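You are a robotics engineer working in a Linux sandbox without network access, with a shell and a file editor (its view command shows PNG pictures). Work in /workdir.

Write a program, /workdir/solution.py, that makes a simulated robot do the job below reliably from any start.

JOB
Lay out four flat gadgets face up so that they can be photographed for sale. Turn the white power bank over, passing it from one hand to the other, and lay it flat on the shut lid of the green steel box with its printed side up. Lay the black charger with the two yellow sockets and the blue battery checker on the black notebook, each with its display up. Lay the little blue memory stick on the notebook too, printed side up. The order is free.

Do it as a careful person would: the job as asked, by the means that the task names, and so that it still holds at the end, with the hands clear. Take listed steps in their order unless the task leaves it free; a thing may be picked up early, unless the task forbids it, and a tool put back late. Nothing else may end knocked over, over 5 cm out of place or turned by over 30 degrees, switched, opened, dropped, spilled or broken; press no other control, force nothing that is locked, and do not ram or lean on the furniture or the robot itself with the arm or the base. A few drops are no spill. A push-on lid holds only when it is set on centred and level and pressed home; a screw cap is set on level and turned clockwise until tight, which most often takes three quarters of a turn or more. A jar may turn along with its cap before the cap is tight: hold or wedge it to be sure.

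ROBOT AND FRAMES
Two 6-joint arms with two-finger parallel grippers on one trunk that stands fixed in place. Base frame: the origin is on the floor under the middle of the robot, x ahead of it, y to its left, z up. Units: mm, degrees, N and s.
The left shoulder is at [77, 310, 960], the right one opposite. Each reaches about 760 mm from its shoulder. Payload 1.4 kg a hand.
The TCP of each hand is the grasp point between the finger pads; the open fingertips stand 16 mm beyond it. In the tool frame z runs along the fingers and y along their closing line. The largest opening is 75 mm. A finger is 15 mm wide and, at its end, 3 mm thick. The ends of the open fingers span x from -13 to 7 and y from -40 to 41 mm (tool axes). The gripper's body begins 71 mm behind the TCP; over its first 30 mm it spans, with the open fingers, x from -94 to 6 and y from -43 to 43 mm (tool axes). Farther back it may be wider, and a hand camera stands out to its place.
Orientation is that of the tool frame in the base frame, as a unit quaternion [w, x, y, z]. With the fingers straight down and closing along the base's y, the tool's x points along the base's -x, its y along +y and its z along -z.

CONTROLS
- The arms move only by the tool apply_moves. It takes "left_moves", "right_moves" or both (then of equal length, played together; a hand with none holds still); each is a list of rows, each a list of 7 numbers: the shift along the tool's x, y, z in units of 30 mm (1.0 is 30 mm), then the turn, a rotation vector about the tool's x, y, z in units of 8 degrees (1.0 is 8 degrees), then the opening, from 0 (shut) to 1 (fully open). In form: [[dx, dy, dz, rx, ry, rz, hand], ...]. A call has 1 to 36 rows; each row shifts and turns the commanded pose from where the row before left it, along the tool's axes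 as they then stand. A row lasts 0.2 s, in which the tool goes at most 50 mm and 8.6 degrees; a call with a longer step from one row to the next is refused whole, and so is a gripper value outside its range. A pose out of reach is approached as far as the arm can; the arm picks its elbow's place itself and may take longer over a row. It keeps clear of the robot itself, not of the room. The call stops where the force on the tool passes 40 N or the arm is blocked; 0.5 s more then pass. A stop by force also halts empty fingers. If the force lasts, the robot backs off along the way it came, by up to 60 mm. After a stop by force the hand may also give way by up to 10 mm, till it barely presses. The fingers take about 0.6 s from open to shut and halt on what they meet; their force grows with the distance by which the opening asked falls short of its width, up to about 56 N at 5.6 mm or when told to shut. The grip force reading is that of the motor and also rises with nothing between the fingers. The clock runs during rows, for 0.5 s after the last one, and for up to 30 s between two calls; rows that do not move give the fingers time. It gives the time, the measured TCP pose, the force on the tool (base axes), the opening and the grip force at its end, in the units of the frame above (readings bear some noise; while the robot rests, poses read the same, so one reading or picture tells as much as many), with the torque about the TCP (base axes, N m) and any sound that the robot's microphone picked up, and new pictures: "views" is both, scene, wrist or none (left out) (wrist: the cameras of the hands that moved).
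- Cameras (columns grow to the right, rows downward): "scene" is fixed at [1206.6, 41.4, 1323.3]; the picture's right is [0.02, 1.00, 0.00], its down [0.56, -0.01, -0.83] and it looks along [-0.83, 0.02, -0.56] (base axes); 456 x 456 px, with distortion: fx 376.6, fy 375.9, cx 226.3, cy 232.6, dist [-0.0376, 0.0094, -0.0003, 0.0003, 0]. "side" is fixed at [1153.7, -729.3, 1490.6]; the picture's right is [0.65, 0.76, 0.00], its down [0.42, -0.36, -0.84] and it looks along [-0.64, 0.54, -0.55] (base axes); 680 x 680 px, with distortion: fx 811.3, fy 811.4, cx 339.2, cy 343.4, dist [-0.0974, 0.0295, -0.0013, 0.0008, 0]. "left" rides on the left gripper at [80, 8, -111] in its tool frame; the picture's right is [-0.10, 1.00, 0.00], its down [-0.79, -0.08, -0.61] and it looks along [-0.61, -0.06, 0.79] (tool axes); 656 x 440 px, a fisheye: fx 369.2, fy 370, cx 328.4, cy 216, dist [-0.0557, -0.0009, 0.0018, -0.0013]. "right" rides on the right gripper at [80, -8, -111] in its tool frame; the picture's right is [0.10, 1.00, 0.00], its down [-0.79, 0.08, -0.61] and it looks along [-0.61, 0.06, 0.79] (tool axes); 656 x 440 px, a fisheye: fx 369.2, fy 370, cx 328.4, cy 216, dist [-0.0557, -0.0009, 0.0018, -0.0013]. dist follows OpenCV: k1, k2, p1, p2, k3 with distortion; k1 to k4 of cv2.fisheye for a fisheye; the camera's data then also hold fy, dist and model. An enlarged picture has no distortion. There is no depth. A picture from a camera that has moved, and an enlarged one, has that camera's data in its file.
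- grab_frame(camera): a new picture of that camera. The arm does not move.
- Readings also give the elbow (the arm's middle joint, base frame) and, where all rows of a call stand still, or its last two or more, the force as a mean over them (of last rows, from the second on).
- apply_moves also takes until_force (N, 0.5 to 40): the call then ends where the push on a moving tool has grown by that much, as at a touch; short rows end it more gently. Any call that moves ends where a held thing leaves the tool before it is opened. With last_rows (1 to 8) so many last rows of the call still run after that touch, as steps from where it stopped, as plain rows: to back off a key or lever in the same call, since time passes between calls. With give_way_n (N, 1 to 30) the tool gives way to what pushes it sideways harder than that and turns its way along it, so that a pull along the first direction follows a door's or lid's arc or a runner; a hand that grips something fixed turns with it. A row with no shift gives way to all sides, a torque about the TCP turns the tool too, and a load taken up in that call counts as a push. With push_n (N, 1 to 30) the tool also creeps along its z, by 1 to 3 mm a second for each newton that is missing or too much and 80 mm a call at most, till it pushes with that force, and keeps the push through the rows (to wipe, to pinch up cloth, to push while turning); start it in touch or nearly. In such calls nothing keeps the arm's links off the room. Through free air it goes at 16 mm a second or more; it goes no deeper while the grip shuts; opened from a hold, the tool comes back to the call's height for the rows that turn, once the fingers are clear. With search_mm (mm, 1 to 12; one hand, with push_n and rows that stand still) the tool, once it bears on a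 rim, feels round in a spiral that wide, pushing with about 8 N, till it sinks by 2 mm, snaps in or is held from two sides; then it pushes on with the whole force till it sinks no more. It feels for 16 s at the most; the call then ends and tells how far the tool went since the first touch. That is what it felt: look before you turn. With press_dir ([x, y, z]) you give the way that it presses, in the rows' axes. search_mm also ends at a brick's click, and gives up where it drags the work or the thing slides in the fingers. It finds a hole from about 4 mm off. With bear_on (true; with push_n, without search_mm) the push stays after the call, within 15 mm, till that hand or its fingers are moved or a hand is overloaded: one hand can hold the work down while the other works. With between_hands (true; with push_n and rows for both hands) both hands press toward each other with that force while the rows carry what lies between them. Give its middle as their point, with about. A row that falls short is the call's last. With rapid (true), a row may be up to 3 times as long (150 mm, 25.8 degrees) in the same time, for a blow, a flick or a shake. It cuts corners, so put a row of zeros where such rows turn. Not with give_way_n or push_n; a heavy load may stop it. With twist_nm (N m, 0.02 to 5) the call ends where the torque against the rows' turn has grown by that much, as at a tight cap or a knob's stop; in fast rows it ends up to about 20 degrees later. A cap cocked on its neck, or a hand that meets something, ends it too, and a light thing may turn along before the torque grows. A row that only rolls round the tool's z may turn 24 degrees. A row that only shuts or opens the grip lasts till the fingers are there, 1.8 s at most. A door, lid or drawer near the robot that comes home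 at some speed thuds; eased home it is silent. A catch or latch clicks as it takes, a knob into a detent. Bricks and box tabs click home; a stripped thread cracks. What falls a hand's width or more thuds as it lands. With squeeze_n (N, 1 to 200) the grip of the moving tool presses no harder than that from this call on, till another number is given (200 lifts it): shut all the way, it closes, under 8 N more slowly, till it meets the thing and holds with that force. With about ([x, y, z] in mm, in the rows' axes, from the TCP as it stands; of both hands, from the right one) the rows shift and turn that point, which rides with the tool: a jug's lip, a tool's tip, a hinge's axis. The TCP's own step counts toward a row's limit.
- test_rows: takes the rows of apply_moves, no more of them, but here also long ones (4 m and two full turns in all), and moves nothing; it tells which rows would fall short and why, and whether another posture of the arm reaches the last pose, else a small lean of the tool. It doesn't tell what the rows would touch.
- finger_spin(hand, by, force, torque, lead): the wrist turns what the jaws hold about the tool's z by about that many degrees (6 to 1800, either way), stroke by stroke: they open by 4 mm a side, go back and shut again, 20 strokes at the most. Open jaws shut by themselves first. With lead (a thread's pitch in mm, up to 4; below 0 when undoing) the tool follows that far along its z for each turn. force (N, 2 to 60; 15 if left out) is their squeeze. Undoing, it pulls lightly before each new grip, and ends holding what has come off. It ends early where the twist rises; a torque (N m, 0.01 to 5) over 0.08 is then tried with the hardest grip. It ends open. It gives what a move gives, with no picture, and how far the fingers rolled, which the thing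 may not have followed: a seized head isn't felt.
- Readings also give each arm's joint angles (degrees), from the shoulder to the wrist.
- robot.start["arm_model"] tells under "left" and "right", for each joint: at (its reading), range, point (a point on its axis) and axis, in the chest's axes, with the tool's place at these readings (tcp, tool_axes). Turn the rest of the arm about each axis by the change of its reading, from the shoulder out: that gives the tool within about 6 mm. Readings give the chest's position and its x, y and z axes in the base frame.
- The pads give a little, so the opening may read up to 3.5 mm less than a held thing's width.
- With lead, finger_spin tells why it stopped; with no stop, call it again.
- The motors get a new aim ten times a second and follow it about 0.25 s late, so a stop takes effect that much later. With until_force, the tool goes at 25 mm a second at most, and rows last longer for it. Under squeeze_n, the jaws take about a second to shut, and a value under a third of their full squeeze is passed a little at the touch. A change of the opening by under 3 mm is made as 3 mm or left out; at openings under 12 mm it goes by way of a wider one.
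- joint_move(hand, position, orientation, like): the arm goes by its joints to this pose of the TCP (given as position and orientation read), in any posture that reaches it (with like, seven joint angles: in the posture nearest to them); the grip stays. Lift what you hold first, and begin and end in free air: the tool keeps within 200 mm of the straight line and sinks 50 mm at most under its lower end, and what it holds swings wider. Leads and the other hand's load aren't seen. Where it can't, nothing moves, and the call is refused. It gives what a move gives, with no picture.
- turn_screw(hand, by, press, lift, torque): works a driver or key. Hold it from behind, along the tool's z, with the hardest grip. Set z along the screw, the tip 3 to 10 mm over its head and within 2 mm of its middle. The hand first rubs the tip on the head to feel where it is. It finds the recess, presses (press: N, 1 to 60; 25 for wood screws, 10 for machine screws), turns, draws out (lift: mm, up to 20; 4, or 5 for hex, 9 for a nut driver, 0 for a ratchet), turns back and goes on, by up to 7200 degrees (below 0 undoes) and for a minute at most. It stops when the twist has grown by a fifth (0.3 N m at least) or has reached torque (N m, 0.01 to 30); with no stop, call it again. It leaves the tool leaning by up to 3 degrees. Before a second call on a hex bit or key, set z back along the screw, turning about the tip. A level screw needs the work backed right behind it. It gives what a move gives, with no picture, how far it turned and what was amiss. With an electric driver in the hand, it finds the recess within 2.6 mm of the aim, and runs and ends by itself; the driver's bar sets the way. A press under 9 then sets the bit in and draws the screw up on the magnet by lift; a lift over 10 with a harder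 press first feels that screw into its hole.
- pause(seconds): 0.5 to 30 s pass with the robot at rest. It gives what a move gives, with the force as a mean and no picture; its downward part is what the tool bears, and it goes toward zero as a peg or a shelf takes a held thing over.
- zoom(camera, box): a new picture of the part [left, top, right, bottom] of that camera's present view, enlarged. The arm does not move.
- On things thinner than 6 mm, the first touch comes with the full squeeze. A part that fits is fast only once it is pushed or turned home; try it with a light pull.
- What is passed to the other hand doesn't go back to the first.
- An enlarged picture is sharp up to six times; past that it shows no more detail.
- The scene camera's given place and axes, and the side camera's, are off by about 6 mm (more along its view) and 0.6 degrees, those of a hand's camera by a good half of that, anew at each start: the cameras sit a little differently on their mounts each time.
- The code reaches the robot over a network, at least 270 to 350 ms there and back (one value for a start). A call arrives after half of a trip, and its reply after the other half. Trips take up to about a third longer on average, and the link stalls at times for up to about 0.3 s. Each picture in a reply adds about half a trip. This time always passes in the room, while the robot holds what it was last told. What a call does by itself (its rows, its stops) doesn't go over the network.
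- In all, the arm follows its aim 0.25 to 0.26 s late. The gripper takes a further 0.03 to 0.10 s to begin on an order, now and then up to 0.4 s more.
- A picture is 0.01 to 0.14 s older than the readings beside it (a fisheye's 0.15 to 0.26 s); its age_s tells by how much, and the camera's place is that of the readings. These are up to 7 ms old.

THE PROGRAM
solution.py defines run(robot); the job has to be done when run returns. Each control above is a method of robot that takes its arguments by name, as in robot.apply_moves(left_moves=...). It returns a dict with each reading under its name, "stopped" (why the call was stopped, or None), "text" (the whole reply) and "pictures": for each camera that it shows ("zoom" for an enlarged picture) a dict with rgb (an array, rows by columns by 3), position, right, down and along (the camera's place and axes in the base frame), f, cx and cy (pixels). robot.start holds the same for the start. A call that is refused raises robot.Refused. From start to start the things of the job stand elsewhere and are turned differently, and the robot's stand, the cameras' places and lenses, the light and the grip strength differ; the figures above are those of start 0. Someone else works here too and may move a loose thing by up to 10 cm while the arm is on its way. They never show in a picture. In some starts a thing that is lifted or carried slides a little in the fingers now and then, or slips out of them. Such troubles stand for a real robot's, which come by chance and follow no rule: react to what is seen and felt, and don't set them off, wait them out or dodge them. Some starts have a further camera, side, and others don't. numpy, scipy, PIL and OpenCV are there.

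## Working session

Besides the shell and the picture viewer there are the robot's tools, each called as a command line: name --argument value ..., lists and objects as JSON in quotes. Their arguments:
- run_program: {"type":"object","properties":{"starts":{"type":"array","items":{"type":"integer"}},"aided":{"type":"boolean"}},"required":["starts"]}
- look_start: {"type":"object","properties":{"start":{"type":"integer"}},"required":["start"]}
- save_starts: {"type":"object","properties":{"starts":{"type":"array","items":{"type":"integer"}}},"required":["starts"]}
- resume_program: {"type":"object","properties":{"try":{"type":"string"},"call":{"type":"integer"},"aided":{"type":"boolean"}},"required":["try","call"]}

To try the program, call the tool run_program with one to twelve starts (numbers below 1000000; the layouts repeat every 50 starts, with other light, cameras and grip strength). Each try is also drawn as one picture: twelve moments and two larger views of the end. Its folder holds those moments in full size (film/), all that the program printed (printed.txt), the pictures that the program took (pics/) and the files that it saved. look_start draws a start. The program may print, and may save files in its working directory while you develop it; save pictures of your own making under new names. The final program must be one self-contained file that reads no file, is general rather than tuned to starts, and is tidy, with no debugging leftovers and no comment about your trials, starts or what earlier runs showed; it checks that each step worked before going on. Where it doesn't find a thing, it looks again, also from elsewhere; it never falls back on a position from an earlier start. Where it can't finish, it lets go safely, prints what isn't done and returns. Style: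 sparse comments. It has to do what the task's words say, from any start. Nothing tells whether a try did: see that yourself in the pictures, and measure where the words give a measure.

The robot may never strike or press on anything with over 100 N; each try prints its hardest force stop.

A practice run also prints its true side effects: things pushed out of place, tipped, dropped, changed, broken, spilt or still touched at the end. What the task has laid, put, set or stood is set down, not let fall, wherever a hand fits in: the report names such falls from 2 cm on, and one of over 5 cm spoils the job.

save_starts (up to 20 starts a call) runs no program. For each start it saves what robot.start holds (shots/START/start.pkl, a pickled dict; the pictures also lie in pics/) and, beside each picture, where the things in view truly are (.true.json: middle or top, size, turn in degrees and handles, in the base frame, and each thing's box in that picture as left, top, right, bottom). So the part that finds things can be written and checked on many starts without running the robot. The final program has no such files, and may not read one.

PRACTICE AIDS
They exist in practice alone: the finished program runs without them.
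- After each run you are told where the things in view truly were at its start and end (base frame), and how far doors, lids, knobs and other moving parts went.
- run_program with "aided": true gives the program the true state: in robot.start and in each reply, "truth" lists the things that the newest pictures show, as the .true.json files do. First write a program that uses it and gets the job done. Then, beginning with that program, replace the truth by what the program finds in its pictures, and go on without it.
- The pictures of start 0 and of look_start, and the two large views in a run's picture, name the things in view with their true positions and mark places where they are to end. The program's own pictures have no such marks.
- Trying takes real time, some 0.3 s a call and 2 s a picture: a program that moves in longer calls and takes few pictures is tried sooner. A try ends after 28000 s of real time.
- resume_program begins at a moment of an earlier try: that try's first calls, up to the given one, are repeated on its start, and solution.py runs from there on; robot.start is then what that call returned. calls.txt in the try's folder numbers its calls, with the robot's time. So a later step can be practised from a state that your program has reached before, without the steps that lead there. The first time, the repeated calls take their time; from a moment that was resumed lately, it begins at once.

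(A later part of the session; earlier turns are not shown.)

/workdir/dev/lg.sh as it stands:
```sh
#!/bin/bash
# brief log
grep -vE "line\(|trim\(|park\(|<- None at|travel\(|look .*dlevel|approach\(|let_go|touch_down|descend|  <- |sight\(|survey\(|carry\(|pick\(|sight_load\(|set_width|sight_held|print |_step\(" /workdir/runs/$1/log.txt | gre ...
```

```bash
cd /workdir && wc -l src/*.py && ls runs | tail -5 && dev/lg.sh 037_start233 170 | head -120
```

```text
  162 src/a_geom.py
  217 src/b_camera.py
  345 src/c_things.py
  342 src/d_world.py
  293 src/e_arm.py
  518 src/f_job.py
 1877 total
033_start237
034_start237
035_start251
036_start251
037_start233
7 register(left)
8 settle memory stick [558.6 -78.1 737.5 y0.1] -> ([560.9 -104.8 737.5 y-4.5], 0.22)
8 settle charger ([ 557.7 -174.3  755.7] [  2.7  17.3 168.6]) -> (([ 590.6 -199.7  759.2] [  2.6  17.2 167.6]), 0.89)
8 register(right)
9 settle memory stick [558.6 -78.1 737.5 y0.1] -> ([512.2 -31.8 737.5 y0.1], -0.09)
9 settle charger ([ 557.7 -174.3  755.7] [  2.7  17.3 168.6]) -> (([ 608.2 -159.7  750.2] [  2.9  17.3 169.6]), 0.43)
9 search((checker))
48 plan_gadget((left, right), (charger)) -> Carry(charger,right,cost 0.2,to [587.6 -140.9 749.5 y-179.3],grasp <3.7 -0.0 7.2 az180.0 t-20.0 r0.0>,notebook) 
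50 settle charger ([ 557.7 -174.3  755.7] [  2.7  17.3 168.6]) -> (([ 605.  -171.7  752.8] [  2.6  17.2 168. ]), 0.68)
50 settle charger ([ 566.  -176.4  764.7] [  2.7  17.3 168.6]) -> (([ 589.1 -171.   762.5] [  3.   17.4 170. ]), 0.69)
50 settle charger ([ 574.2 -178.4  773.7] [  2.7  17.3 168.6]) -> (([ 573.8 -169.6  772. ] [  2.7  17.2 168.2]), 1.16)
50 settle charger ([ 582.5 -180.5  782.7] [  2.7  17.3 168.6]) -> (([ 560.9 -162.7  780.3] [  2.7  17.3 168.6]), 0.57)
54 settle charger ([ 574.2 -178.4  773.7] [  2.8  17.2 168.2]) -> (([ 573.2 -179.7  774.1] [  2.8  17.2 168.2]), 1.15)
58 lay(right, [587.6 -140.9 749.5 y-179.3], notebook)
60 follow_support(right, notebook)
61 settle notebook [617.4 -122.5 726.5 y-179.3] -> ([617.4 -122.6 726.5 y-179.2], 0.92)
66 recover()
66 set_aside(right, False)
66 lay(right, [450.0 -75.0 736.5 y-100.0], None, False)
84 settle memory stick [558.6 -78.1 737.5 y0.1] -> ([558.3 -78.1 737.5 y-0.0], 0.76)
86 plan_gadget((left, right), (charger)) -> Carry(charger,right,cost 1.2,to [653.4 -146.0 749.5 y-179.1],grasp <4.1 -0.0 6.6 az180.0 t-34.0 r0.0>,notebook) 
88 settle charger [449.9 -75.7 736.5 y-100.4] -> ([450.2 -72.5 736.5 y-100.0], 0.95)
91 settle charger [449.9 -75.7 736.5 y-100.0] -> ([450.4 -76.9 736.5 y-100.0], 0.66)
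95 lay(right, [653.4 -146.0 749.5 y-179.1], notebook)
97 follow_support(right, notebook)
98 settle notebook [617.1 -122.5 726.5 y-179.1] -> ([617.6 -122.7 726.5 y-179.2], 0.85)
109 settle memory stick [558.3 -78.1 737.5 y-0.0] -> ([557.7 -78.1 737.5 y0.2], 0.75)
111 plan_slide((right), power bank) -> (right, <425.1 85.1 752.7 az-0.0 t-20.0 r0.0>, [-20. -30.   0.]) 
111 slide(power bank, right, <425.1 85.1 752.7 az-0.0 t-20.0 r0.0>, [-20. -30.   0.])
113 settle power bank [430.2 85.1 728.0 y-2.8] -> ([428.9 85.4 728.0 y-2.7], 0.97)
116 settle power bank [430.2 85.1 728.0 y-2.7] -> ([432.1 84.3 728.0 y-2.8], 0.86)
117 drag_to(right, <402.4 55.3 752.9 az0.1 t-20.0 r0.0>, 2.50)
128 settle memory stick [557.7 -78.1 737.5 y0.2] -> ([557.9 -78.1 737.5 y0.1], 0.76)
132 settle power bank [409.8 55.5 728.0 y-2.7] -> ([410.5 56.2 728.0 y-2.8], 0.96)
135 settle power bank [409.8 55.5 728.0 y-2.8] -> ([410.9 54.6 728.0 y-2.8], 0.90)
139 pass_over(power bank)
139 plan_pass(power bank, right, ([-29.2  -0.  -10. ] [ 31.3   0.  177.3]), left, <14.2 0.0 10.1 az-0.0 t-25.0 r0.0>) -> ([440. -60. 890.] [-89.4  11.8  11.8]) 
142 held [-20.3   9.4  19.4   0.3   3.8   1.2] 0.61
142 take_over(power bank, ([413.7 -40.7 883.7] [-89.5  16.5  10. ]), <14.2 0.0 10.1 az-0.0 t-25.0 r0.0>)
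144 held [ 0.2  1.8  1.3 -0.   0.2 -2. ] 0.72
146 held [-0.1 -1.3 -1.1  0.3  0.6 -0.4] 0.56
151 held [-0.3  0.6  0.7  0.3  0.5  0.1] 0.59
157 lay(left, [420.0 248.6 802.0 y-0.2], box)
159 follow_support(left, box)
160 settle box [420.0 243.6 756.5 y-0.2] -> ([421.1 242.5 756.5 y-0.0], 0.91)
171 settle power bank [420.0 248.6 802.0 y-0.2] -> ([436.7 236.2 802.0 y9.4], 0.32)
171 settle memory stick [557.9 -78.1 737.5 y0.1] -> ([558.5 -78.1 737.5 y0.1], 0.76)
173 recover()
173 run() -> None 
173 cpu 83
```

```bash
cd /workdir && cat src/f_job.py
```

```text
# ---------------------------------------------------------------- the job

GOALS = {CHARGER: NOTEBOOK, CHECKER: NOTEBOOK, STICK: NOTEBOOK, BANK: BOX}
KINDS = (BOX, NOTEBOOK, BANK, CHECKER, CHARGER, STICK)
MIDDLE = frame(p=(430, -60, TABLE))
SEARCH_SPOTS = grid((440, 300, 580), (-110, 110, -330, 300))
MOST_TRIES, MOST_MISSES, MOST_STEPS = 12, 3, 44
# How far from the power bank's middle two hands hold it: from opposite faces, or both from the same one.
MIDDLE_GRIP, END_GRIP = 20.5, 47


def middle_grip(kind):
    return min(MIDDLE_GRIP, 0.3 * kind.size[0])


class Job:
    def __init__(self, robot):
        self.link, self.world = Link(robot), World()
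        self.left, self.right = self.arms = [Arm(self.link, hand) for hand in SIDE]
        self.scene, self.scene_camera = robot.start["pictures"]["scene"], None
        self.boxes = zoom_boxes(self.scene)
        self.face_up = {kind: kind is not BANK for kind in GOALS}
        self.fallen, self.face_told, self.passed = set(), {}, False
        self.decoys = {kind: [] for kind in KINDS}   # where a close look didn't bear a find out
        self.subject, self.aim, self.tries, self.misses = None, None, Counter(), Counter()

    # ---- looking

    def park(self):
        for arm in sorted(self.arms, key=lambda arm: arm.pose[2, 3]):
            if distance(arm.pose, arm.rest) > 30:
                arm.travel(self.world, arm.rest, None if arm.load else OPEN)

    def register(self, arm):
        """Ties a parked arm to the scene by the gadget that its camera sees best."""
        picture, q, camera, levelled = arm.look()
        if levelled:
            view, shifts = View(picture, camera, WORK_LOW, WORK_HIGH, 1.0), [(0, np.zeros(3))]
            for kind in set(GADGETS) & set(self.world.poses):
                known = self.world.poses[kind]
                T, fit = settle(view, self.unhidden(view, kind), kind, known, 45, 0)
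                shifts.append((fit - kind.least_fit, twist(T, known)[:3]))
            margin, shift = max(shifts, key=lambda item: item[0])
            arm.learn(q, shifted(camera, shift) @ inv(arm.mount), margin > 0)

    def scene_view(self):
        picture = self.link.zoom(self.boxes)
        if self.scene_camera is None:
            self.scene_camera = level_camera(picture, camera_of(self.scene))
        return self.without_hands(View(picture, self.scene_pose(), WORK_LOW - [60, 0], WORK_HIGH + [0, 140], 1.0))

    def scene_pose(self):
        return camera_of(self.scene) if self.scene_camera is None else self.scene_camera

    def scene_detail(self, T, radius, cell):
        """The scene camera's enlarged view of what lies round a pose."""
        spot, limit = place(inv(self.scene_pose()), T[None, :3, 3]), np.array(self.scene["rgb"].shape[1::-1])
        size = int(min(2 * radius * self.scene["f"] / spot[0, 2], *limit))
        corner = np.clip(project(self.scene, spot)[0][0] - size / 2, 0, limit - size).astype(int)
        picture = self.link.zoom([[*corner.tolist(), *(corner + size).tolist()]])
        low, high = T[:2, 3] - 1.4 * radius, T[:2, 3] + 1.4 * radius
        return self.without_hands(View(picture, self.scene_pose(), low, high, cell, T[2, 3]))

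    def without_hands(self, view):
        for arm in self.arms:
            load = [corners_of(arm.load.kind, arm.pose @ inv(arm.load.grasp), 8)] if arm.load else []
            view.seen *= 1 - view.shadow(hand_hulls(arm.pose, arm.width) + load)
        return view

    def unhidden(self, view, kind, under=()):
        """The part of a view where no other thing can stand in front of this one."""
        return view.seen * (1 - view.shadow(self.world.silhouettes(1.5, (kind, NOTEBOOK, *under))))

    def confirm(self, view, kind):
        """A thing's pose if it still lies flat about where it was, else None."""
        T = self.world.poses[kind]
        under = self.world.under(kind, T)
        if kind in self.fallen or T[2, 2] < 0.9999 or abs(T[2, 3] - kind.size[2] / 2 - self.world.top_of(*under)) > 3:
            return None
        T, fit = settle(view, self.unhidden(view, kind, under), kind, T, 9, 9)
        return T if fit > kind.least_fit + (-0.1 if kind in SUPPORTS else 0.1) else None

    def find(self, view, kind, hint):
        """Looks for a thing all over the view, on whatever it may lie."""
        world, found = self.world, []
        least = kind.least_fit * (1 - 0.07 * self.misses[kind])
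        for under in [[]] + [[s] for s in SUPPORTS if s in world.poses and kind not in SUPPORTS]:
            seen = self.unhidden(view, kind, under)
            for T, fit in candidates(view, seen, kind, world.top_of(*under)):
                if kind in PRINTS and not under:
                    rim, out = outline(kind, T, view.eye, 4)
                    fit *= min(1.0, 0.3 + 1.2 * float(mean_at(view, seen, view.tones["mat"], rim + 9 * out, 0.6)))
                if kind is NOTEBOOK:
                    fit += 0.12 * face_match(view, seen, kind, T, 2.5)
                if hint is not None:
                    fit += 0.14 if distance(T, hint) < 15 else 0.07 * (distance(T, hint) < 130)
                fit -= 0.08 * sum(distance(T, decoy) < 15 for decoy in self.decoys[kind])
                if world.under(kind, T) == under and T[0, 3] > world.edge and fit > least:
                    found.append((fit + 0.1 * len(under), T))
        if found:
            T = max(found, key=lambda item: item[0])[1]
            world.poses[kind] = T @ flat(0, 0, 0, 180) if kind is BOX and T[0, 0] < 0 else T

    def survey(self):
        """Finds everything anew, with the hands out of the way; what the scene camera misses, they look for."""
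        self.park()
        view, world = self.scene_view(), self.world
        world.find_edge(view)
        hints, confirmed = world.poses, {kind: self.confirm(view, kind) for kind in KINDS if kind in world.poses}
        world.poses = {kind: T for kind, T in confirmed.items() if T is not None}
        for kind in KINDS:
            if kind not in world.poses:
                self.find(view, kind, hints.get(kind))
        world.map_clutter(view)
        for arm in self.arms:
            if len(arm.shots) < 3 and not arm.load:
                self.register(arm)
        missing = [kind for kind in KINDS if kind not in world.poses and self.misses[kind] < MOST_MISSES]
        if missing:
            self.search(missing, hints)
            world.map_clutter(view)
        for kind in PRINTS:
            if kind in world.poses:
                self.check_face(self.scene_detail(world.poses[kind], 95, 0.4), kind, world.poses[kind])

    def check_face(self, view, kind, T, clarity=1.0):
        """Tells from its print which side of a thing is up; it takes more to overrule what is known."""
        measure, least = PRINTS[kind]
        strength, in_view = measure(view, self.unhidden(view, kind, self.world.under(kind, T)), T)
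        doubt = 1 if kind in self.fallen else 0.4 if self.face_up[kind] else 2
        printed = strength > clarity * doubt * least
        self.face_told[kind] = printed or in_view
        if self.face_told[kind]:
            self.face_up[kind] = printed

    def search(self, missing, hints):
        world = self.world
        for spot in [*(hints[kind][:2, 3] for kind in missing if kind in hints), *SEARCH_SPOTS]:
            plan = plan_look(world, self.arms, spot)
            if plan and not set(missing) <= set(world.poses):
                arm, tool = plan
                other = self.right if arm is self.left else self.left
                if distance(other.pose, other.rest) > 30:
                    self.park()
                arm.travel(world, tool, OPEN)
                view = View(*arm.calibrate(), spot - 230, spot + 230, 1.0)
                for kind in missing:
                    if kind not in world.poses:
                        self.find(view, kind, hints.get(kind))
        self.park()
        self.misses.update(kind for kind in missing if kind not in world.poses)

    def sight(self, arm, kind, close):
        """Measures a thing with a hand's camera; gives how far it lies from where it was thought."""
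        world, expected = self.world, self.world.poses[kind]
        picture, q, camera, levelled = arm.look()
        view = View(picture, camera, expected[:2, 3] - 170, expected[:2, 3] + 170, 0.5)
        slack = 11 + 1.5 * np.linalg.norm(arm.doubt(q)[:2])
        reach = slack if close else slack + 15
        seen = self.unhidden(view, kind, SUPPORTS)
        T, fit = settle(view, seen, kind, expected, reach, 7)
        if kind in BY_FACE and fit < kind.least_fit and not close:   # it may have fallen onto something
            ray = self.scene_pose()[:3, 3] - expected[:3, 3]
            for higher in shifted(expected, np.array([[9], [18], [27]]) * ray / ray[2]):
                there, better = settle(view, view.seen, kind, higher, reach, 7)
                if better > max(fit, 0.9):
                    expected, T, fit = higher, there, better
        if fit < 0.88 and any(better > max(fit + 0.12, kind.least_fit) and distance(elsewhere, T) > 8 for elsewhere, better
                              in candidates(view, seen, kind, corners_of(kind, expected)[:, 2].min(), 2)):
            raise Setback(f"the {kind.name} was moved")
        # The hand's shadow blurs how far off a plain thing is; a face that glares leaves only the near end to go by.
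        sideways = close and kind not in BY_FACE
        if kind in BY_FACE and fit < kind.least_fit:
            end, score = best_of(around(expected, reach, 0.75, 0, 1), lambda P: end_match(view, kind, P, kind.tone))
            if score > max(fit, 0.6):
                T, fit, sideways = end, score, True
        near = distance(T, expected) < slack + 6 * sideways
        if fit < kind.least_fit * (0.62 if near else 0.9):
            self.decoys[kind].append(expected)
            raise Setback(f"the {kind.name} isn't where it was")
        if kind is BANK and not (close or self.face_told[kind]):
            face_up = self.face_up[kind]
            self.check_face(view, kind, T, 0.55)
            if self.face_up[kind] != face_up:
                raise Setback(f"the {kind.name} lies the other way up")
        local = inv(expected) @ T
        swing = (yaw_of(local) + 90) % 180 - 90
        T = expected @ flat(0 if sideways and near else local[0, 3], local[1, 3], 0, swing)
        if levelled:
            unmoved = near and abs(swing) < 3.5
            arm.learn(q, shifted(camera, twist(T, expected)[:3] * [unmoved, unmoved, 0]) @ inv(arm.mount), unmoved)
            T = arm.true_pose(q) @ arm.mount @ inv(camera) @ T
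        world.poses[kind] = twisted(expected, twist(expected, T) * [1, 1, 0, 0, 0, 1])
        return distance(T, expected)

    def follow_support(self, arm, support):
        """Checks from the scene camera that what the load is to lie on hasn't been moved; gives its motion."""
        world, old, kind = self.world, self.world.poses[support], arm.load.kind
        view = self.scene_detail(old, 190, 0.8)
        T, fit = settle(view, self.unhidden(view, support, (kind,)), support, old, 8, 4)
        if fit < 0.55 or distance(T, old) > 6:
            view = self.scene_view()
            T, fit = settle(view, self.unhidden(view, support, (kind,)), support, old, 110, 30)
        if fit < 0.6 or distance(T, old) < 10:
            return np.eye(4)
        motion = T @ flat(0, 0, 0, 0 if (inv(old) @ T)[0, 0] > 0 else 180) @ inv(old)
        for other in [k for k in world.poses if world.lies_on(k, support, -20)] + [support]:
            world.poses[other] = motion @ world.poses[other]
        return motion

    def sight_held(self, arm, kind, T, doubt):
        """The pose of a thing in the other hand, near T, from this hand's camera above it, and how sure that is."""
        picture, _, camera = arm.snapshot()
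        view, local = View(picture, inv(T) @ camera, (-125, -75), (125, 75), 0.5, kind.size[2] / 2), np.eye(4)
        if doubt > 4:
            x, y, z, yaw = grid(spread(33, 3), spread(16, 2), spread(10, 5), spread(4, 4)).T
            local, _ = best_of(flat(x, y, z, yaw), lambda P: rim_match(view, kind, P) - distance(P, local) / 1000)
        local, support = snap(view, view.seen, kind, local, "any", [doubt] * 3 + [doubt / 2] * 3, (4, 3, 2, 1.5))
        return T @ local, support

    # ---- handling

    def approach(self, arm, kind, grasp, width, tolerance):
        """Brings the fingertips to just above a thing, by sight; gives the pose that they are to go down to."""
        world, tolerance = self.world, np.array(tolerance)
        self.aim, skip = world.poses[kind] @ grasp, (kind, *world.under(kind, world.poses[kind]))
        arm.travel(world, over(self.aim), width)
        moved = self.sight(arm, kind, False) > 15
        if moved and not np.isfinite(world.visit_cost(arm, world.poses[kind] @ grasp[None], width, skip)[0]):
            raise Setback(f"the {kind.name} was moved")
        above = shifted(grasp, (max(0, kind.size[2] / 2 - grasp[2, 3] + 16) + 7) * UP)
        for _ in range(4):
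            arm.go(world.poses[kind] @ above, tolerance)
            self.sight(arm, kind, True)
            miss = np.abs(arm.error(world.poses[kind] @ above) / tolerance).max()
            if miss < 1.3:
                break
        if miss > 3:
            raise Setback(f"the {arm.hand} hand doesn't settle over the {kind.name}")
        return world.poses[kind] @ grasp

    def pick(self, arm, kind, grasp):
        width = GRIPS[kind][0]
        tolerance = (3, min(2.5, (width - kind.size[1]) / 7), 3, 1.2, 1.2, 1.2)
        for _ in range(2):
            target = self.approach(arm, kind, grasp, width, tolerance)
            if arm.descend(target):
                break
            arm.line(shifted(target, 35 * UP))
        else:
            raise Setback(f"the fingers don't get round the {kind.name}")
        arm.set_width(0)
        held = STICK_ON_EDGE if kind is STICK and arm.holds(STICK_ON_EDGE) else kind
        if not arm.holds(held):
            arm.set_width(width)
            raise Setback(f"the grip on the {kind.name} missed")
        T = shifted(self.world.poses[kind], (held.size[2] - kind.size[2]) / 2 * UP)
        arm.take(held, frame(grasp[:3, :3], (inv(T) @ arm.pose)[:3, 3] * [1, 0, 1]))
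        arm.line(shifted(arm.pose, 22 * UP), 6)
        arm.check_load()
        if held is not kind:
            del self.world.poses[kind]
            self.fallen.add(kind)
            raise Setback(f"the {kind.name} stood on its edge")
        if arm.watch_load(arm.snapshot()[0]) > 7 and self.tries[kind] < MOST_TRIES / 2:
            self.let_go(arm, arm.touch_down(frame(target[:3, :3], (self.world.poses[kind] @ arm.load.grasp)[:3, 3]), 5))
            raise Setback(f"the {kind.name} slid in the fingers")

    def let_go(self, arm, aim):
        arm.release(release_width(arm.load.kind))
        arm.line(shifted(aim, 45 * (UP - aim[2, 1] * aim[:3, 1])), 9, aim)

    def lay(self, arm, target, support, insist=False):
        """Carries the load to the target pose, sets it down and draws the open hand away."""
        world, load, kind = self.world, arm.load, arm.load.kind
        tallest = max([k.size[2] for k in GOALS if k is not kind and support and world.lies_on(k, support, -20)] + [18])
        hover, self.aim = (tallest + 10) * UP, target @ load.grasp
        for _ in range(3):
            arm.travel(world, shifted(self.aim, hover))
            arm.check_load()
            arm.watch_load(arm.calibrate()[0])
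            if support:
                target = self.follow_support(arm, support) @ target
            if np.allclose(self.aim, target @ load.grasp):
                break
            self.aim = target @ load.grasp
            if not np.isfinite(reach_cost(arm, self.aim)):
                raise Setback(f"the place for the {kind.name} is out of reach")
        arm.trim(shifted(self.aim, hover), (6, 4, 6, 2, 2, 2), 1)
        arm.go(shifted(self.aim, 10 * UP), (3, 2, 3, 1.2, 1.2, 1.2), 8, 3)
        arm.check_load()
        aim = arm.touch_down(self.aim, 5)
        held_up = arm.pose[2, 3] - self.aim[2, 3]
        if held_up > 8 and not insist:
            arm.take(kind, shifted(load.grasp, held_up * UP))
            arm.line(shifted(aim, hover), 9, aim)
            raise Setback(f"the {kind.name} doesn't come down flat")
        world.poses[kind] = target
        self.fallen.discard(kind)
        self.let_go(arm, aim)

    def set_aside(self, arm, insist=False):
        kind, grasp = arm.load.kind, arm.load.grasp
        options = [(cost, spot @ slant) for slant in slants_of(kind)
                   for spot, cost in zip(*free_spots(self.world, arm, kind, slant @ grasp, arm.pose, MIDDLE))]
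        if not options:
            raise Setback(f"there is no room for the {kind.name}")
        self.lay(arm, min(options, key=lambda option: option[0])[1], None, insist)

    def slide(self, kind, arm, press, shift):
        """Draws a thing along the table with two fingertips on its top."""
        world = self.world
        target = self.approach(arm, kind, inv(world.poses[kind]) @ press, press_width(kind), (3, 3, 3, 1.5, 1.5, 1.5))
        arm.touch_down(target, 6)
        start = frame(target[:3, :3], arm.pose[:3, 3])
        rest = arm.drag_to(shifted(start, shift * (1 + 3 / np.linalg.norm(shift))), kind.weight)
        moved = twist(start, rest)[:3] * [1, 1, 0]
        world.poses[kind] = shifted(world.poses[kind], moved)
        arm.line(shifted(rest, 35 * UP), 9, rest)
        if np.linalg.norm(moved) < 8:
            raise Setback(f"the {kind.name} doesn't slide")

    def pass_over(self, kind):
        """The right hand holds the thing out, and the left takes it from its printed side."""
        right, left, world = self.right, self.left, self.world
        giving = flat(0, 0, 0, 0 if right.load.grasp[0, 0] < 0 else 180) @ right.load.grasp
        if self.face_up[kind]:
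            taking = grasp_on(kind, -1.5 * MIDDLE_GRIP, 36, 180)
        else:
            giving, taking = TURNED @ giving, grasp_on(kind, middle_grip(kind), 25)
        meeting = plan_pass(world, kind, right, giving, left, taking)
        if meeting is None:
            raise Setback(f"there is no room to pass the {kind.name}")
        right.travel(world, meeting @ giving)
        right.trim(meeting @ giving, (5, 5, 5, 2, 2, 2), 2)
        right.check_load()
        T = right.pose @ inv(giving)
        left.travel(world, T @ taking @ frame(p=(25, 0, -95)), OPEN)
        T, _ = self.sight_held(left, kind, T, 6)
        T = self.take_over(kind, T, taking)
        right.release(OPEN)
        self.face_up[kind] = True
        self.passed |= kind is BANK
        right.line(shifted(right.pose, -35 * np.sign(giving[2, 2]) * T[:3, 2] - 40 * right.pose[:3, 2]), 9)
        left.check_load()
        right.travel(world, right.rest)

    def take_over(self, kind, T, taking):
        """Shuts the left hand, by sight, on the thing that the right holds near T; gives its pose."""
        right, left = self.right, self.left
        near, tolerance = shifted(taking, (kind.size[2] + 8) * UP), np.array([3, 1, 2.5, 1.2, 1.2, 1.2])
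        for _ in range(3):
            left.bias = np.zeros(6)
            left.go(T @ shifted(near, 22 * UP), 2 * tolerance, tries=1)
            T, _ = self.sight_held(left, kind, T, 3)
            for _ in range(4):
                left.go(T @ near, tolerance, 8)
                T, support = self.sight_held(left, kind, T, 2)
                if np.all(np.abs(left.error(T @ near)) < 1.3 * tolerance):
                    break
            right.check_load()
            if support < 0.3:
                raise Setback(f"the left hand doesn't see the {kind.name}")
            held = inv(right.pose) @ T
            left.descend(T @ taking, T[:3, 2])
            if (inv(right.pose @ held) @ left.pose)[2, 3] - taking[2, 3] < 4:
                left.set_width(0)
                if left.holds(kind):
                    T = right.pose @ held
                    left.take(kind, frame(taking[:3, :3], (inv(T) @ left.pose)[:3, 3] * [1, 0, 1]))
                    left.line(left.pose)
                    return T
                left.set_width(OPEN)
        raise Setback(f"the left hand's fingers don't get round the {kind.name}")

    def recover(self):
        """Frees the hands: an empty one draws back, a full one sets its load down on the table."""
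        for arm in sorted(self.arms, key=lambda arm: arm.load is not None):
            for attempt in range(3):
                try:
                    if arm.load and not arm.holds(arm.load.kind):
                        self.fallen.add(arm.load.kind)
                        arm.release(OPEN)
                    if arm.load and attempt < 2:
                        self.set_aside(arm, attempt > 0)
                    elif arm.load:
                        self.fallen.add(arm.load.kind)
                        arm.touch_down(shifted(arm.pose, (TABLE + 25 - arm.pose[2, 3]) * UP), 8)
                        arm.release(OPEN)
                    if distance(arm.pose, arm.rest) > 30:
                        arm.set_width(min(OPEN, arm.width + 12))
                        arm.line(shifted(arm.pose, 15 * UP - 30 * arm.pose[:3, 2]))
                        arm.travel(self.world, arm.rest, OPEN)
                    break
                except Setback as setback:
                    self.note(setback)

    def note(self, setback):
        print("Setback:", setback)
        if self.aim is not None:
            self.world.shunned.append(self.aim)
        self.aim = None

    # ---- steps

    def gadget_step(self, remaining):
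        world, arms = self.world, self.arms
        plan = plan_gadget(world, arms, remaining)
        if plan is None and any(self.free_up(kind) for kind in sorted(remaining, key=self.tries.__getitem__)):
            return
        for kind in GADGETS:
            laid = kind in world.poses and kind not in remaining and self.tries[kind] < MOST_TRIES / 2
            if laid and (plan is None or plan.cost >= NO_ROOM):
                other = plan_gadget(world, arms, [*remaining, kind])
                if other and other.cost < NO_ROOM and distance(other.target, world.poses[other.kind]) > 10:
                    plan = other
        self.subject = plan.kind if plan else min(remaining, key=self.tries.__getitem__)
        if plan is None:
            raise Setback(f"there is no way to take the {self.subject.name} to the notebook")
        self.pick(plan.arm, plan.kind, plan.grasp)
        self.lay(plan.arm, plan.target, plan.support)

    def free_up(self, kind):
        """Slides a thing that no hand can well take to where one can; tells whether it did."""
        world, (grasps, own), self.subject = self.world, grasps_of(kind), kind

        def pick_cost(poses):
            return np.min([world.pick_cost(arm, kind, poses[:, None], grasps) + own for arm in self.arms], (0, 2))

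        slide = pick_cost(world.poses[kind][None])[0] > 10 and plan_slide(world, self.arms, kind, pick_cost)
        if slide:
            self.slide(kind, *slide)
        return bool(slide)

    def turning_step(self, kind):
        """Passes a thing from the right hand to the left, which lays it down face up."""
        world, self.subject = self.world, kind
        turned = kind is BANK and self.passed and self.face_up[BANK]
        arm = self.left if turned else self.right
        if turned:
            along, tilts = spread(MIDDLE_GRIP, MIDDLE_GRIP), (10, 20, 27, 34)
        elif self.face_up[kind]:
            along, tilts = (-END_GRIP,), (40, 45)
        else:
            along, tilts = (-middle_grip(kind),), (10, 20, 27, 34)
        along, tilt, azimuth = grid(along, tilts, (0, 180)).T
        grasps, own = grasp_on(kind, along, tilt, azimuth), ((tilt - np.mean(tilts)) / 15) ** 2
        cost = world.pick_cost(arm, kind, world.poses[kind], grasps) + own
        if cost.min() > 3 + 2 * self.tries[kind] and not world.under(kind, world.poses[kind]):
            slide = plan_slide(world, self.arms if turned else [arm], kind,
                               lambda poses: 3 * (world.pick_cost(arm, kind, poses[:, None], grasps) + own).min(1))
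            if slide:
                return self.slide(kind, *slide)
        if not np.isfinite(cost.min()):
            return self.bring_in_reach(arm, kind, grasps[own.argmin()])
        self.pick(arm, kind, grasps[cost.argmin()])
        if not turned:
            self.pass_over(kind)
        if kind is not BANK:
            return self.set_aside(self.left)
        yaw = 0 if self.left.load.grasp[0, 0] < 0 else 180
        self.lay(self.left, world.poses[BOX] @ flat(0, 5, (BOX.size[2] + BANK.size[2]) / 2 + 1, yaw), BOX)

    def bring_in_reach(self, arm, kind, grasp):
        world, (grasps, _) = self.world, grasps_of(kind)
        picking = np.array([world.pick_cost(either, kind, world.poses[kind], grasps) for either in self.arms])
        plan = plan_relay(world, self.arms, Carry(0, kind, arm, grasp, MIDDLE), picking)
        if plan:
            self.pick(plan.arm, kind, plan.grasp)
            self.lay(plan.arm, plan.target, None)
        elif not self.free_up(kind):
            raise Setback(f"the {arm.hand} hand can't get at the {kind.name}")

    def flaw(self, kind):
        """What is still amiss with a thing, or None."""
        for needed in (kind, GOALS[kind]):
            if needed not in self.world.poses:
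                return f"the {needed.name} wasn't found"
        if not self.face_up[kind]:
            return f"the {kind.name} lies face down"
        if not self.world.lies_on(kind, GOALS[kind], -4):
            return f"the {kind.name} doesn't lie on the {GOALS[kind].name}"
        if kind is BANK and not self.passed:
            return "the power bank wasn't passed from hand to hand"
        return f"the {kind.name} fell and wasn't set down again" if kind in self.fallen else None

    def step(self):
        """Looks, and does the next thing; tells whether there is anything left to try."""
        self.subject = self.aim = None
        self.survey()
        todo = [kind for kind in GOALS if self.flaw(kind) and self.tries[kind] < MOST_TRIES]
        ready = [kind for kind in todo if kind in self.world.poses and GOALS[kind] in self.world.poses]
        if STICK in ready and not self.face_up[STICK]:
            self.turning_step(STICK)
        elif any(kind in GADGETS for kind in ready):
            self.gadget_step([kind for kind in ready if kind in GADGETS])
        elif ready:
            self.turning_step(BANK)
        return bool(ready) or any(max(self.misses[kind], self.misses[GOALS[kind]]) < MOST_MISSES for kind in todo)

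    def run(self):
        for _ in range(MOST_STEPS):
            try:
                if not self.step():
                    break
            except Setback as setback:
                self.note(setback)
                self.recover()
            self.tries[self.subject] += 1
        self.recover()
        flaws = dict.fromkeys(filter(None, map(self.flaw, GOALS)))
        print("Not done: " + "; ".join(flaws) if flaws else "Done: all four things lie in their places.")


def run(robot):
    Job(robot).run()
```

```bash
cd /workdir && tail -30 runs/037_start233/printed.txt | cut -c1-260; ls runs/037_start233; cat dev/pics.py
```

```text
Setback: the charger doesn't come down flat
Done: all four things lie in their places.
calls 173 t 572
calls.txt
film
film.png
held.pkl
log.txt
looks.pkl
pics
printed.txt
rec.pkl
solution.py
from h5 import *
ims=[]
for a in sys.argv[1:]:
    r,n=a.split(':'); run=glob.glob('/workdir/runs/'+r.replace('/','_start'))[0]; p=load(picindex(run)[int(n)])
    im=cv2.resize(p['rgb'],(492,330),interpolation=cv2.INTER_AREA); cv2.putText(im,a,(2,320),0,0.5,(255,255,0),1); ims.append(im)
save('near',sheet(ims,3))
```

```bash
cd /workdir && sed -n 135,175p runs/037_start233/calls.txt | cut -c1-220; grep -n "^15[0-9] \|^16[0-9] \|^17[0-9] " runs/037_start233/log.txt | cut -c1-250 | head -60
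```

```text
135 215.3 s grab_frame
136 220.5 s apply_moves
137 222.7 s apply_moves
138 224.9 s apply_moves
139 225.2 s grab_frame
140 229.0 s apply_moves
141 232.9 s apply_moves
142 234.8 s apply_moves
143 236.2 s apply_moves
144 238.2 s apply_moves
145 241.6 s apply_moves
146 241.9 s grab_frame
147 242.3 s zoom
148 242.8 s zoom
149 243.2 s zoom
150 243.6 s zoom
151 244.0 s zoom
152 244.5 s zoom
153 257.1 s grab_frame
154 258.5 s grab_frame
155 261.2 s apply_moves
156 263.6 s apply_moves
157 263.9 s grab_frame
158 270.7 s apply_moves
159 273.3 s apply_moves
160 273.6 s grab_frame
161 280.3 s apply_moves
162 282.6 s apply_moves
163 282.9 s grab_frame
164 289.5 s apply_moves
165 291.7 s apply_moves
166 292.0 s grab_frame
167 298.4 s apply_moves
168 301.0 s apply_moves
169 301.3 s grab_frame
170 308.2 s apply_moves
171 310.8 s apply_moves
172 311.1 s grab_frame
173 318.4 s apply_moves
174 320.0 s apply_moves
175 320.3 s grab_frame
```

View /workdir/runs/037_start233/film.png

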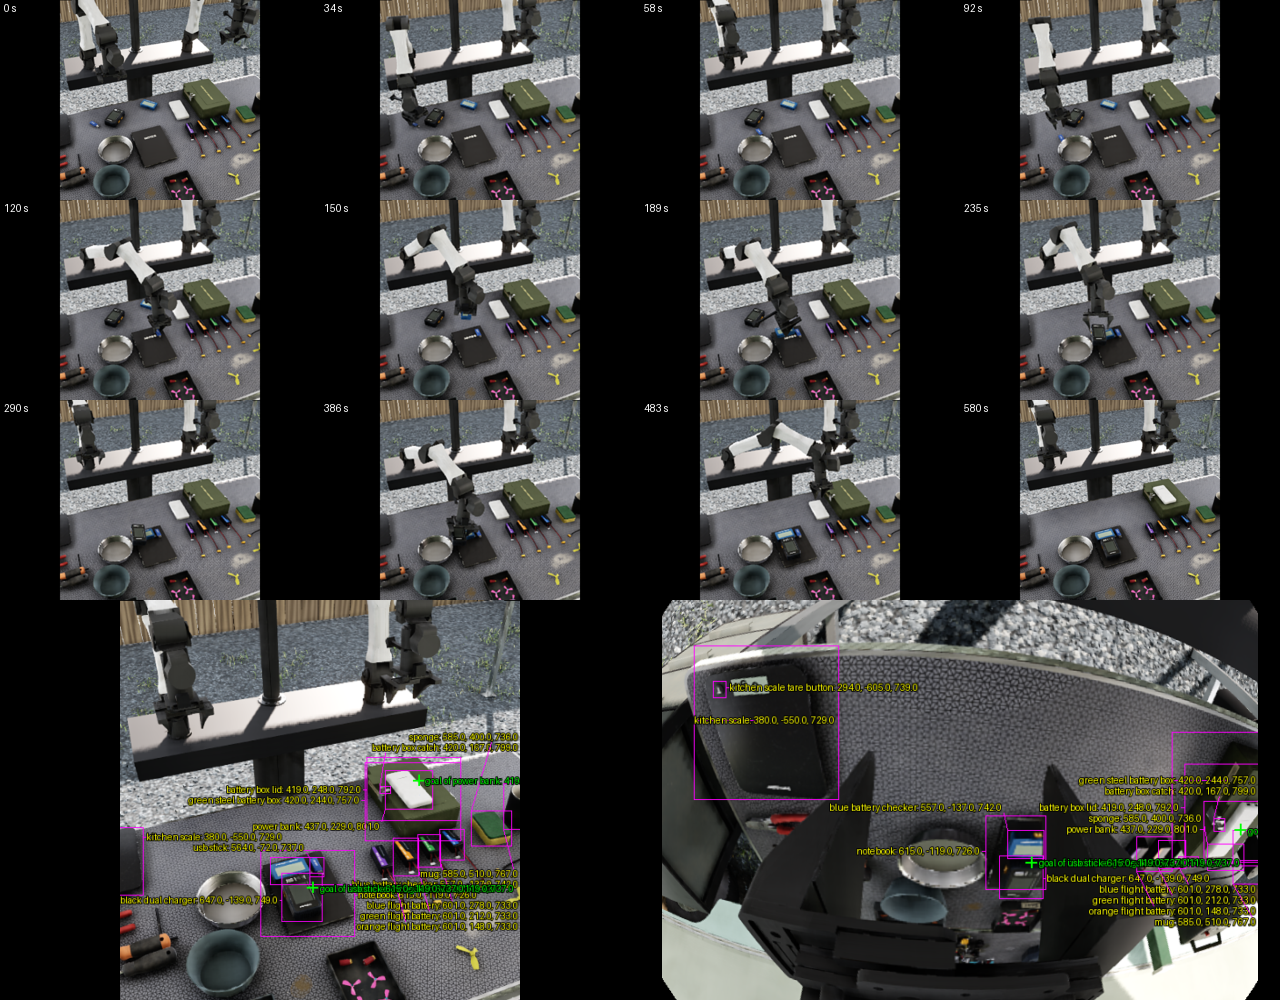

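```bash
cd /workdir && awk '$1>=139' runs/037_start233/log.txt | cut -c1-230 | head -90
```

```text
 139  520.2     pass_over(power bank)
 139  520.2       plan_pass(power bank, right, ([-29.2  -0.  -10. ] [ 31.3   0.  177.3]), left, <14.2 0.0 10.1 az-0.0 t-25.0 r0.0>) -> ([440. -60. 890.] [-89.4  11.8  11.8]) 
 139  520.2       travel(right, ([411.8 -70.  897.6] [ 37.5 124.7 119.1]))
 140  525.3         <- None at ([407.6 -70.1 895.2] [ 38.6 125.  119. ]) w67.5 F[-1.   0.1  0.1]
 140  525.3       trim(right, ([411.8 -70.  897.6] [ 37.5 124.7 119.1]), (5, 5, 5, 2, 2, 2), 2) -> None [-3.2  3.4  1.3 -0.2  0.2 -0.7]
 140  525.3       travel(left, ([389.3  25.6 900.3] [ -42.5  122.6 -115.4]), 75.00)
 141  529.8         <- None at ([389.3  25.7 899.6] [ -42.6  122.7 -115.2]) w74.9 F[-2.9  2.1  4.2]
 142  529.8       held [-20.3   9.4  19.4   0.3   3.8   1.2] 0.61
 142  529.8       take_over(power bank, ([413.7 -40.7 883.7] [-89.5  16.5  10. ]), <14.2 0.0 10.1 az-0.0 t-25.0 r0.0>)
 143  532.5         line(left, ([431.2  14.2 878.7] [ -40.5  125.6 -118.2]), 12) -> None at ([432.4  14.5 878.8] [ -40.8  125.5 -117.8]) w74.9 F[-5.3  0.4  3. ]
 143  532.5         trim(left, ([431.2  14.2 878.7] [ -40.5  125.6 -118.2]), [6.  2.  5.  2.4 2.4 2.4], 1) -> None [ 1.1  0.4 -0.2  0.1  0.3  0. ]
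 144  532.5         held [ 0.2  1.8  1.3 -0.   0.2 -2. ] 0.72
 145  534.9         line(left, ([429.7  -6.5 877.6] [ -37.9  124.5 -118.3]), 8) -> None at ([430.4  -5.3 877. ] [ -38.2  124.3 -118.3]) w74.9 F[-2.8  1.2  0.3]
 145  534.9         trim(left, ([429.7  -6.5 877.6] [ -37.9  124.5 -118.3]), [3.  1.  2.5 1.2 1.2 1.2], 4) -> None [ 1.1 -0.5  0.8 -0.1  0.2  0.1]
 146  534.9         held [-0.1 -1.3 -1.1  0.3  0.6 -0.4] 0.56
 147  536.9         line(left, ([430.2  -7.7 879.1] [ -36.9  124.8 -118.5]), 8) -> None at ([430.   -7.3 876.2] [ -37.1  125.2 -118. ]) w74.9 F[-1.9  0.9 -1.7]
 148  538.3           line(left, ([430.2  -7.7 879.1] [ -36.9  124.8 -118.5])) -> None at ([431.4  -7.8 879.8] [ -36.9  124.6 -118.5]) w74.9 F[ 1.5  0.  -2.9]
 149  539.7           line(left, ([430.2  -7.7 879.1] [ -36.9  124.8 -118.5])) -> None at ([430.1  -7.8 880.6] [ -36.6  124.6 -118.5]) w74.9 F[ 3.9 -1.  -7.4]
 150  541.2           line(left, ([430.2  -7.7 879.1] [ -36.9  124.8 -118.5])) -> None at ([429.8  -7.3 879.6] [ -36.8  124.7 -118.6]) w74.9 F[-0.8  0.6  1.2]
 150  541.2         trim(left, ([430.2  -7.7 879.1] [ -36.9  124.8 -118.5]), [3.  1.  2.5 1.2 1.2 1.2], 4) -> None [-0.4  0.4  0.6 -0.1 -0.1 -0. ]
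 151  541.2         held [-0.3  0.6  0.7  0.3  0.5  0.1] 0.59
 151  541.2         descend(left, ([427.9 -31.  878.9] [ -36.5  125.4 -118.6]), [ 0.1  1.  -0. ])
 152  543.9           line(left, ([427.9 -31.  878.9] [ -36.5  125.4 -118.6]), 5) -> None at ([428.5 -29.9 879.1] [ -36.6  125.1 -118.4]) w74.9 F[-3.4  0.8  1.8]
 152  543.9           <- True at ([428.5 -29.9 879.1] [ -36.6  125.1 -118.4]) w74.9 F[-3.4  0.8  1.8]
 153  545.4         set_width(left, 0) -> None at ([429.1 -30.2 879.7] [ -36.7  125.3 -118.6]) w67.9 F[-1.8  2.1  1.9]
 154  546.8         line(left, ([429.1 -30.2 879.7] [ -36.7  125.3 -118.6])) -> None at ([430.1 -29.7 880.4] [ -36.3  125.  -118.7]) w67.9 F[-4.8  2.5  3.5]
 154  546.8         <- ([413.3 -39.9 882. ] [-89.5  15.8   7.4]) 
 155  548.5       set_width(right, 75.00) -> None at ([409.  -70.  898.3] [ 36.9 124.3 119.5]) w74.9 F[-2.6  0.2  1.7]
 156  551.5       line(right, ([ 392.6 -142.4  901.9] [ 36.9 124.3 119.5]), 9) -> None at ([ 388.  -142.   899.6] [ 37.7 124.8 119.9]) w74.9 F[ 1.5  1.8 -2.7]
 156  551.5       travel(right, <225.0 -300.0 975.0 az-0.0 t-8.0 r0.0>)
 157  555.9         <- None at <222.6 -300.0 973.2 az0.2 t-7.3 r0.2> w74.9 F[-1.7 -0.8 -2.3]
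 157  555.9     lay(left, [420.0 248.6 802.0 y-0.2], box)
 157  555.9       travel(left, <434.9 248.5 841.1 az-0.2 t-25.0 r0.0>)
 158  560.7         <- None at <436.7 249.3 843.7 az-0.1 t-25.3 r0.1> w67.9 F[-0.5 -0.7  0. ]
 159  560.7       look left dlevel [-0.4  0.1  0.1 -0.1]
 159  560.7       follow_support(left, box)
 160  560.7         settle box [420.0 243.6 756.5 y-0.2] -> ([421.1 242.5 756.5 y-0.0], 0.91)
 160  560.7         <- [0.0 0.0 0.0 y0.0] 
 160  560.7       trim(left, <434.9 248.5 841.1 az-0.2 t-25.0 r0.0>, (6, 4, 6, 2, 2, 2), 1) -> None [ 2.5 -0.6  1.1  0.1  0.2 -0.1]
 161  563.8       line(left, <434.9 248.5 823.1 az-0.2 t-25.0 r0.0>, 8) -> None at <435.9 249.1 824.9 az-0.2 t-25.1 r0.1> w67.9 F[-3.7  0.6 -0.3]
 161  563.8       trim(left, <434.9 248.5 823.1 az-0.2 t-25.0 r0.0>, (3, 2, 3, 1.20, 1.20, 1.20), 3) -> None [ 1.7 -0.6  1.1  0.1  0.1 -0. ]
 161  563.8       touch_down(left, <434.9 248.5 813.1 az-0.2 t-25.0 r0.0>, 5)
 162  566.1         line(left, <434.9 248.5 808.1 az-0.2 t-25.0 r0.0>, 4, None) -> None at <433.6 249.3 812.0 az-0.2 t-24.8 r0.0> w67.9 F[-5.3 -0.6  4.7]
 162  566.1         <- <434.9 248.5 808.1 az-0.2 t-25.0 r0.0> at <433.6 249.3 812.0 az-0.2 t-24.8 r0.0> w67.9 F[-5.3 -0.6  4.7]
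 163  567.5       set_width(left, 75) -> None at <433.8 249.0 811.7 az-0.2 t-24.9 r0.2> w74.9 F[-2.7  0.5  4.2]
 164  569.9       line(left, <434.9 248.5 853.1 az-0.2 t-25.0 r0.0>, 9, <434.9 248.5 808.1 az-0.2 t-25.0 r0.0>) -> None at <434.9 249.1 852.8 az-0.1 t-25.0 r0.1> w74.9 F[ 0.6 -0.1 -2.7]
 164  569.9   survey()
 164  569.9     park()
 164  569.9       travel(left, <225.0 300.0 975.0 az-0.0 t-8.0 r0.0>, 75.00)
 165  572.5         <- None at <225.1 300.4 975.4 az0.4 t-8.3 r0.3> w74.9 F[ 1.6 -1.6 -2.1]
 171  572.5     settle power bank [420.0 248.6 802.0 y-0.2] -> ([436.7 236.2 802.0 y9.4], 0.32)
 171  572.5     settle memory stick [557.9 -78.1 737.5 y0.1] -> ([558.5 -78.1 737.5 y0.1], 0.76)
 172  572.5     print power bank True 0.239
 173  572.5     print memory stick True 0.224
 173  572.5     <- None box[419.9 243.5 756.5 y-0.2] notebook[617.6 -122.7 726.5 y-179.1] checker[558.5 -144.5 742.0 y-89.4] charger[649.2 -146.0 749.5 y179.9] stick[558.5 -78.1 737.5 y0.1] bank[437.5 222.7 801.0 y1.0] edge 272.0
 173  572.5   recover()
 173  572.5 run() -> None 
 173  572.5 cpu 83
```

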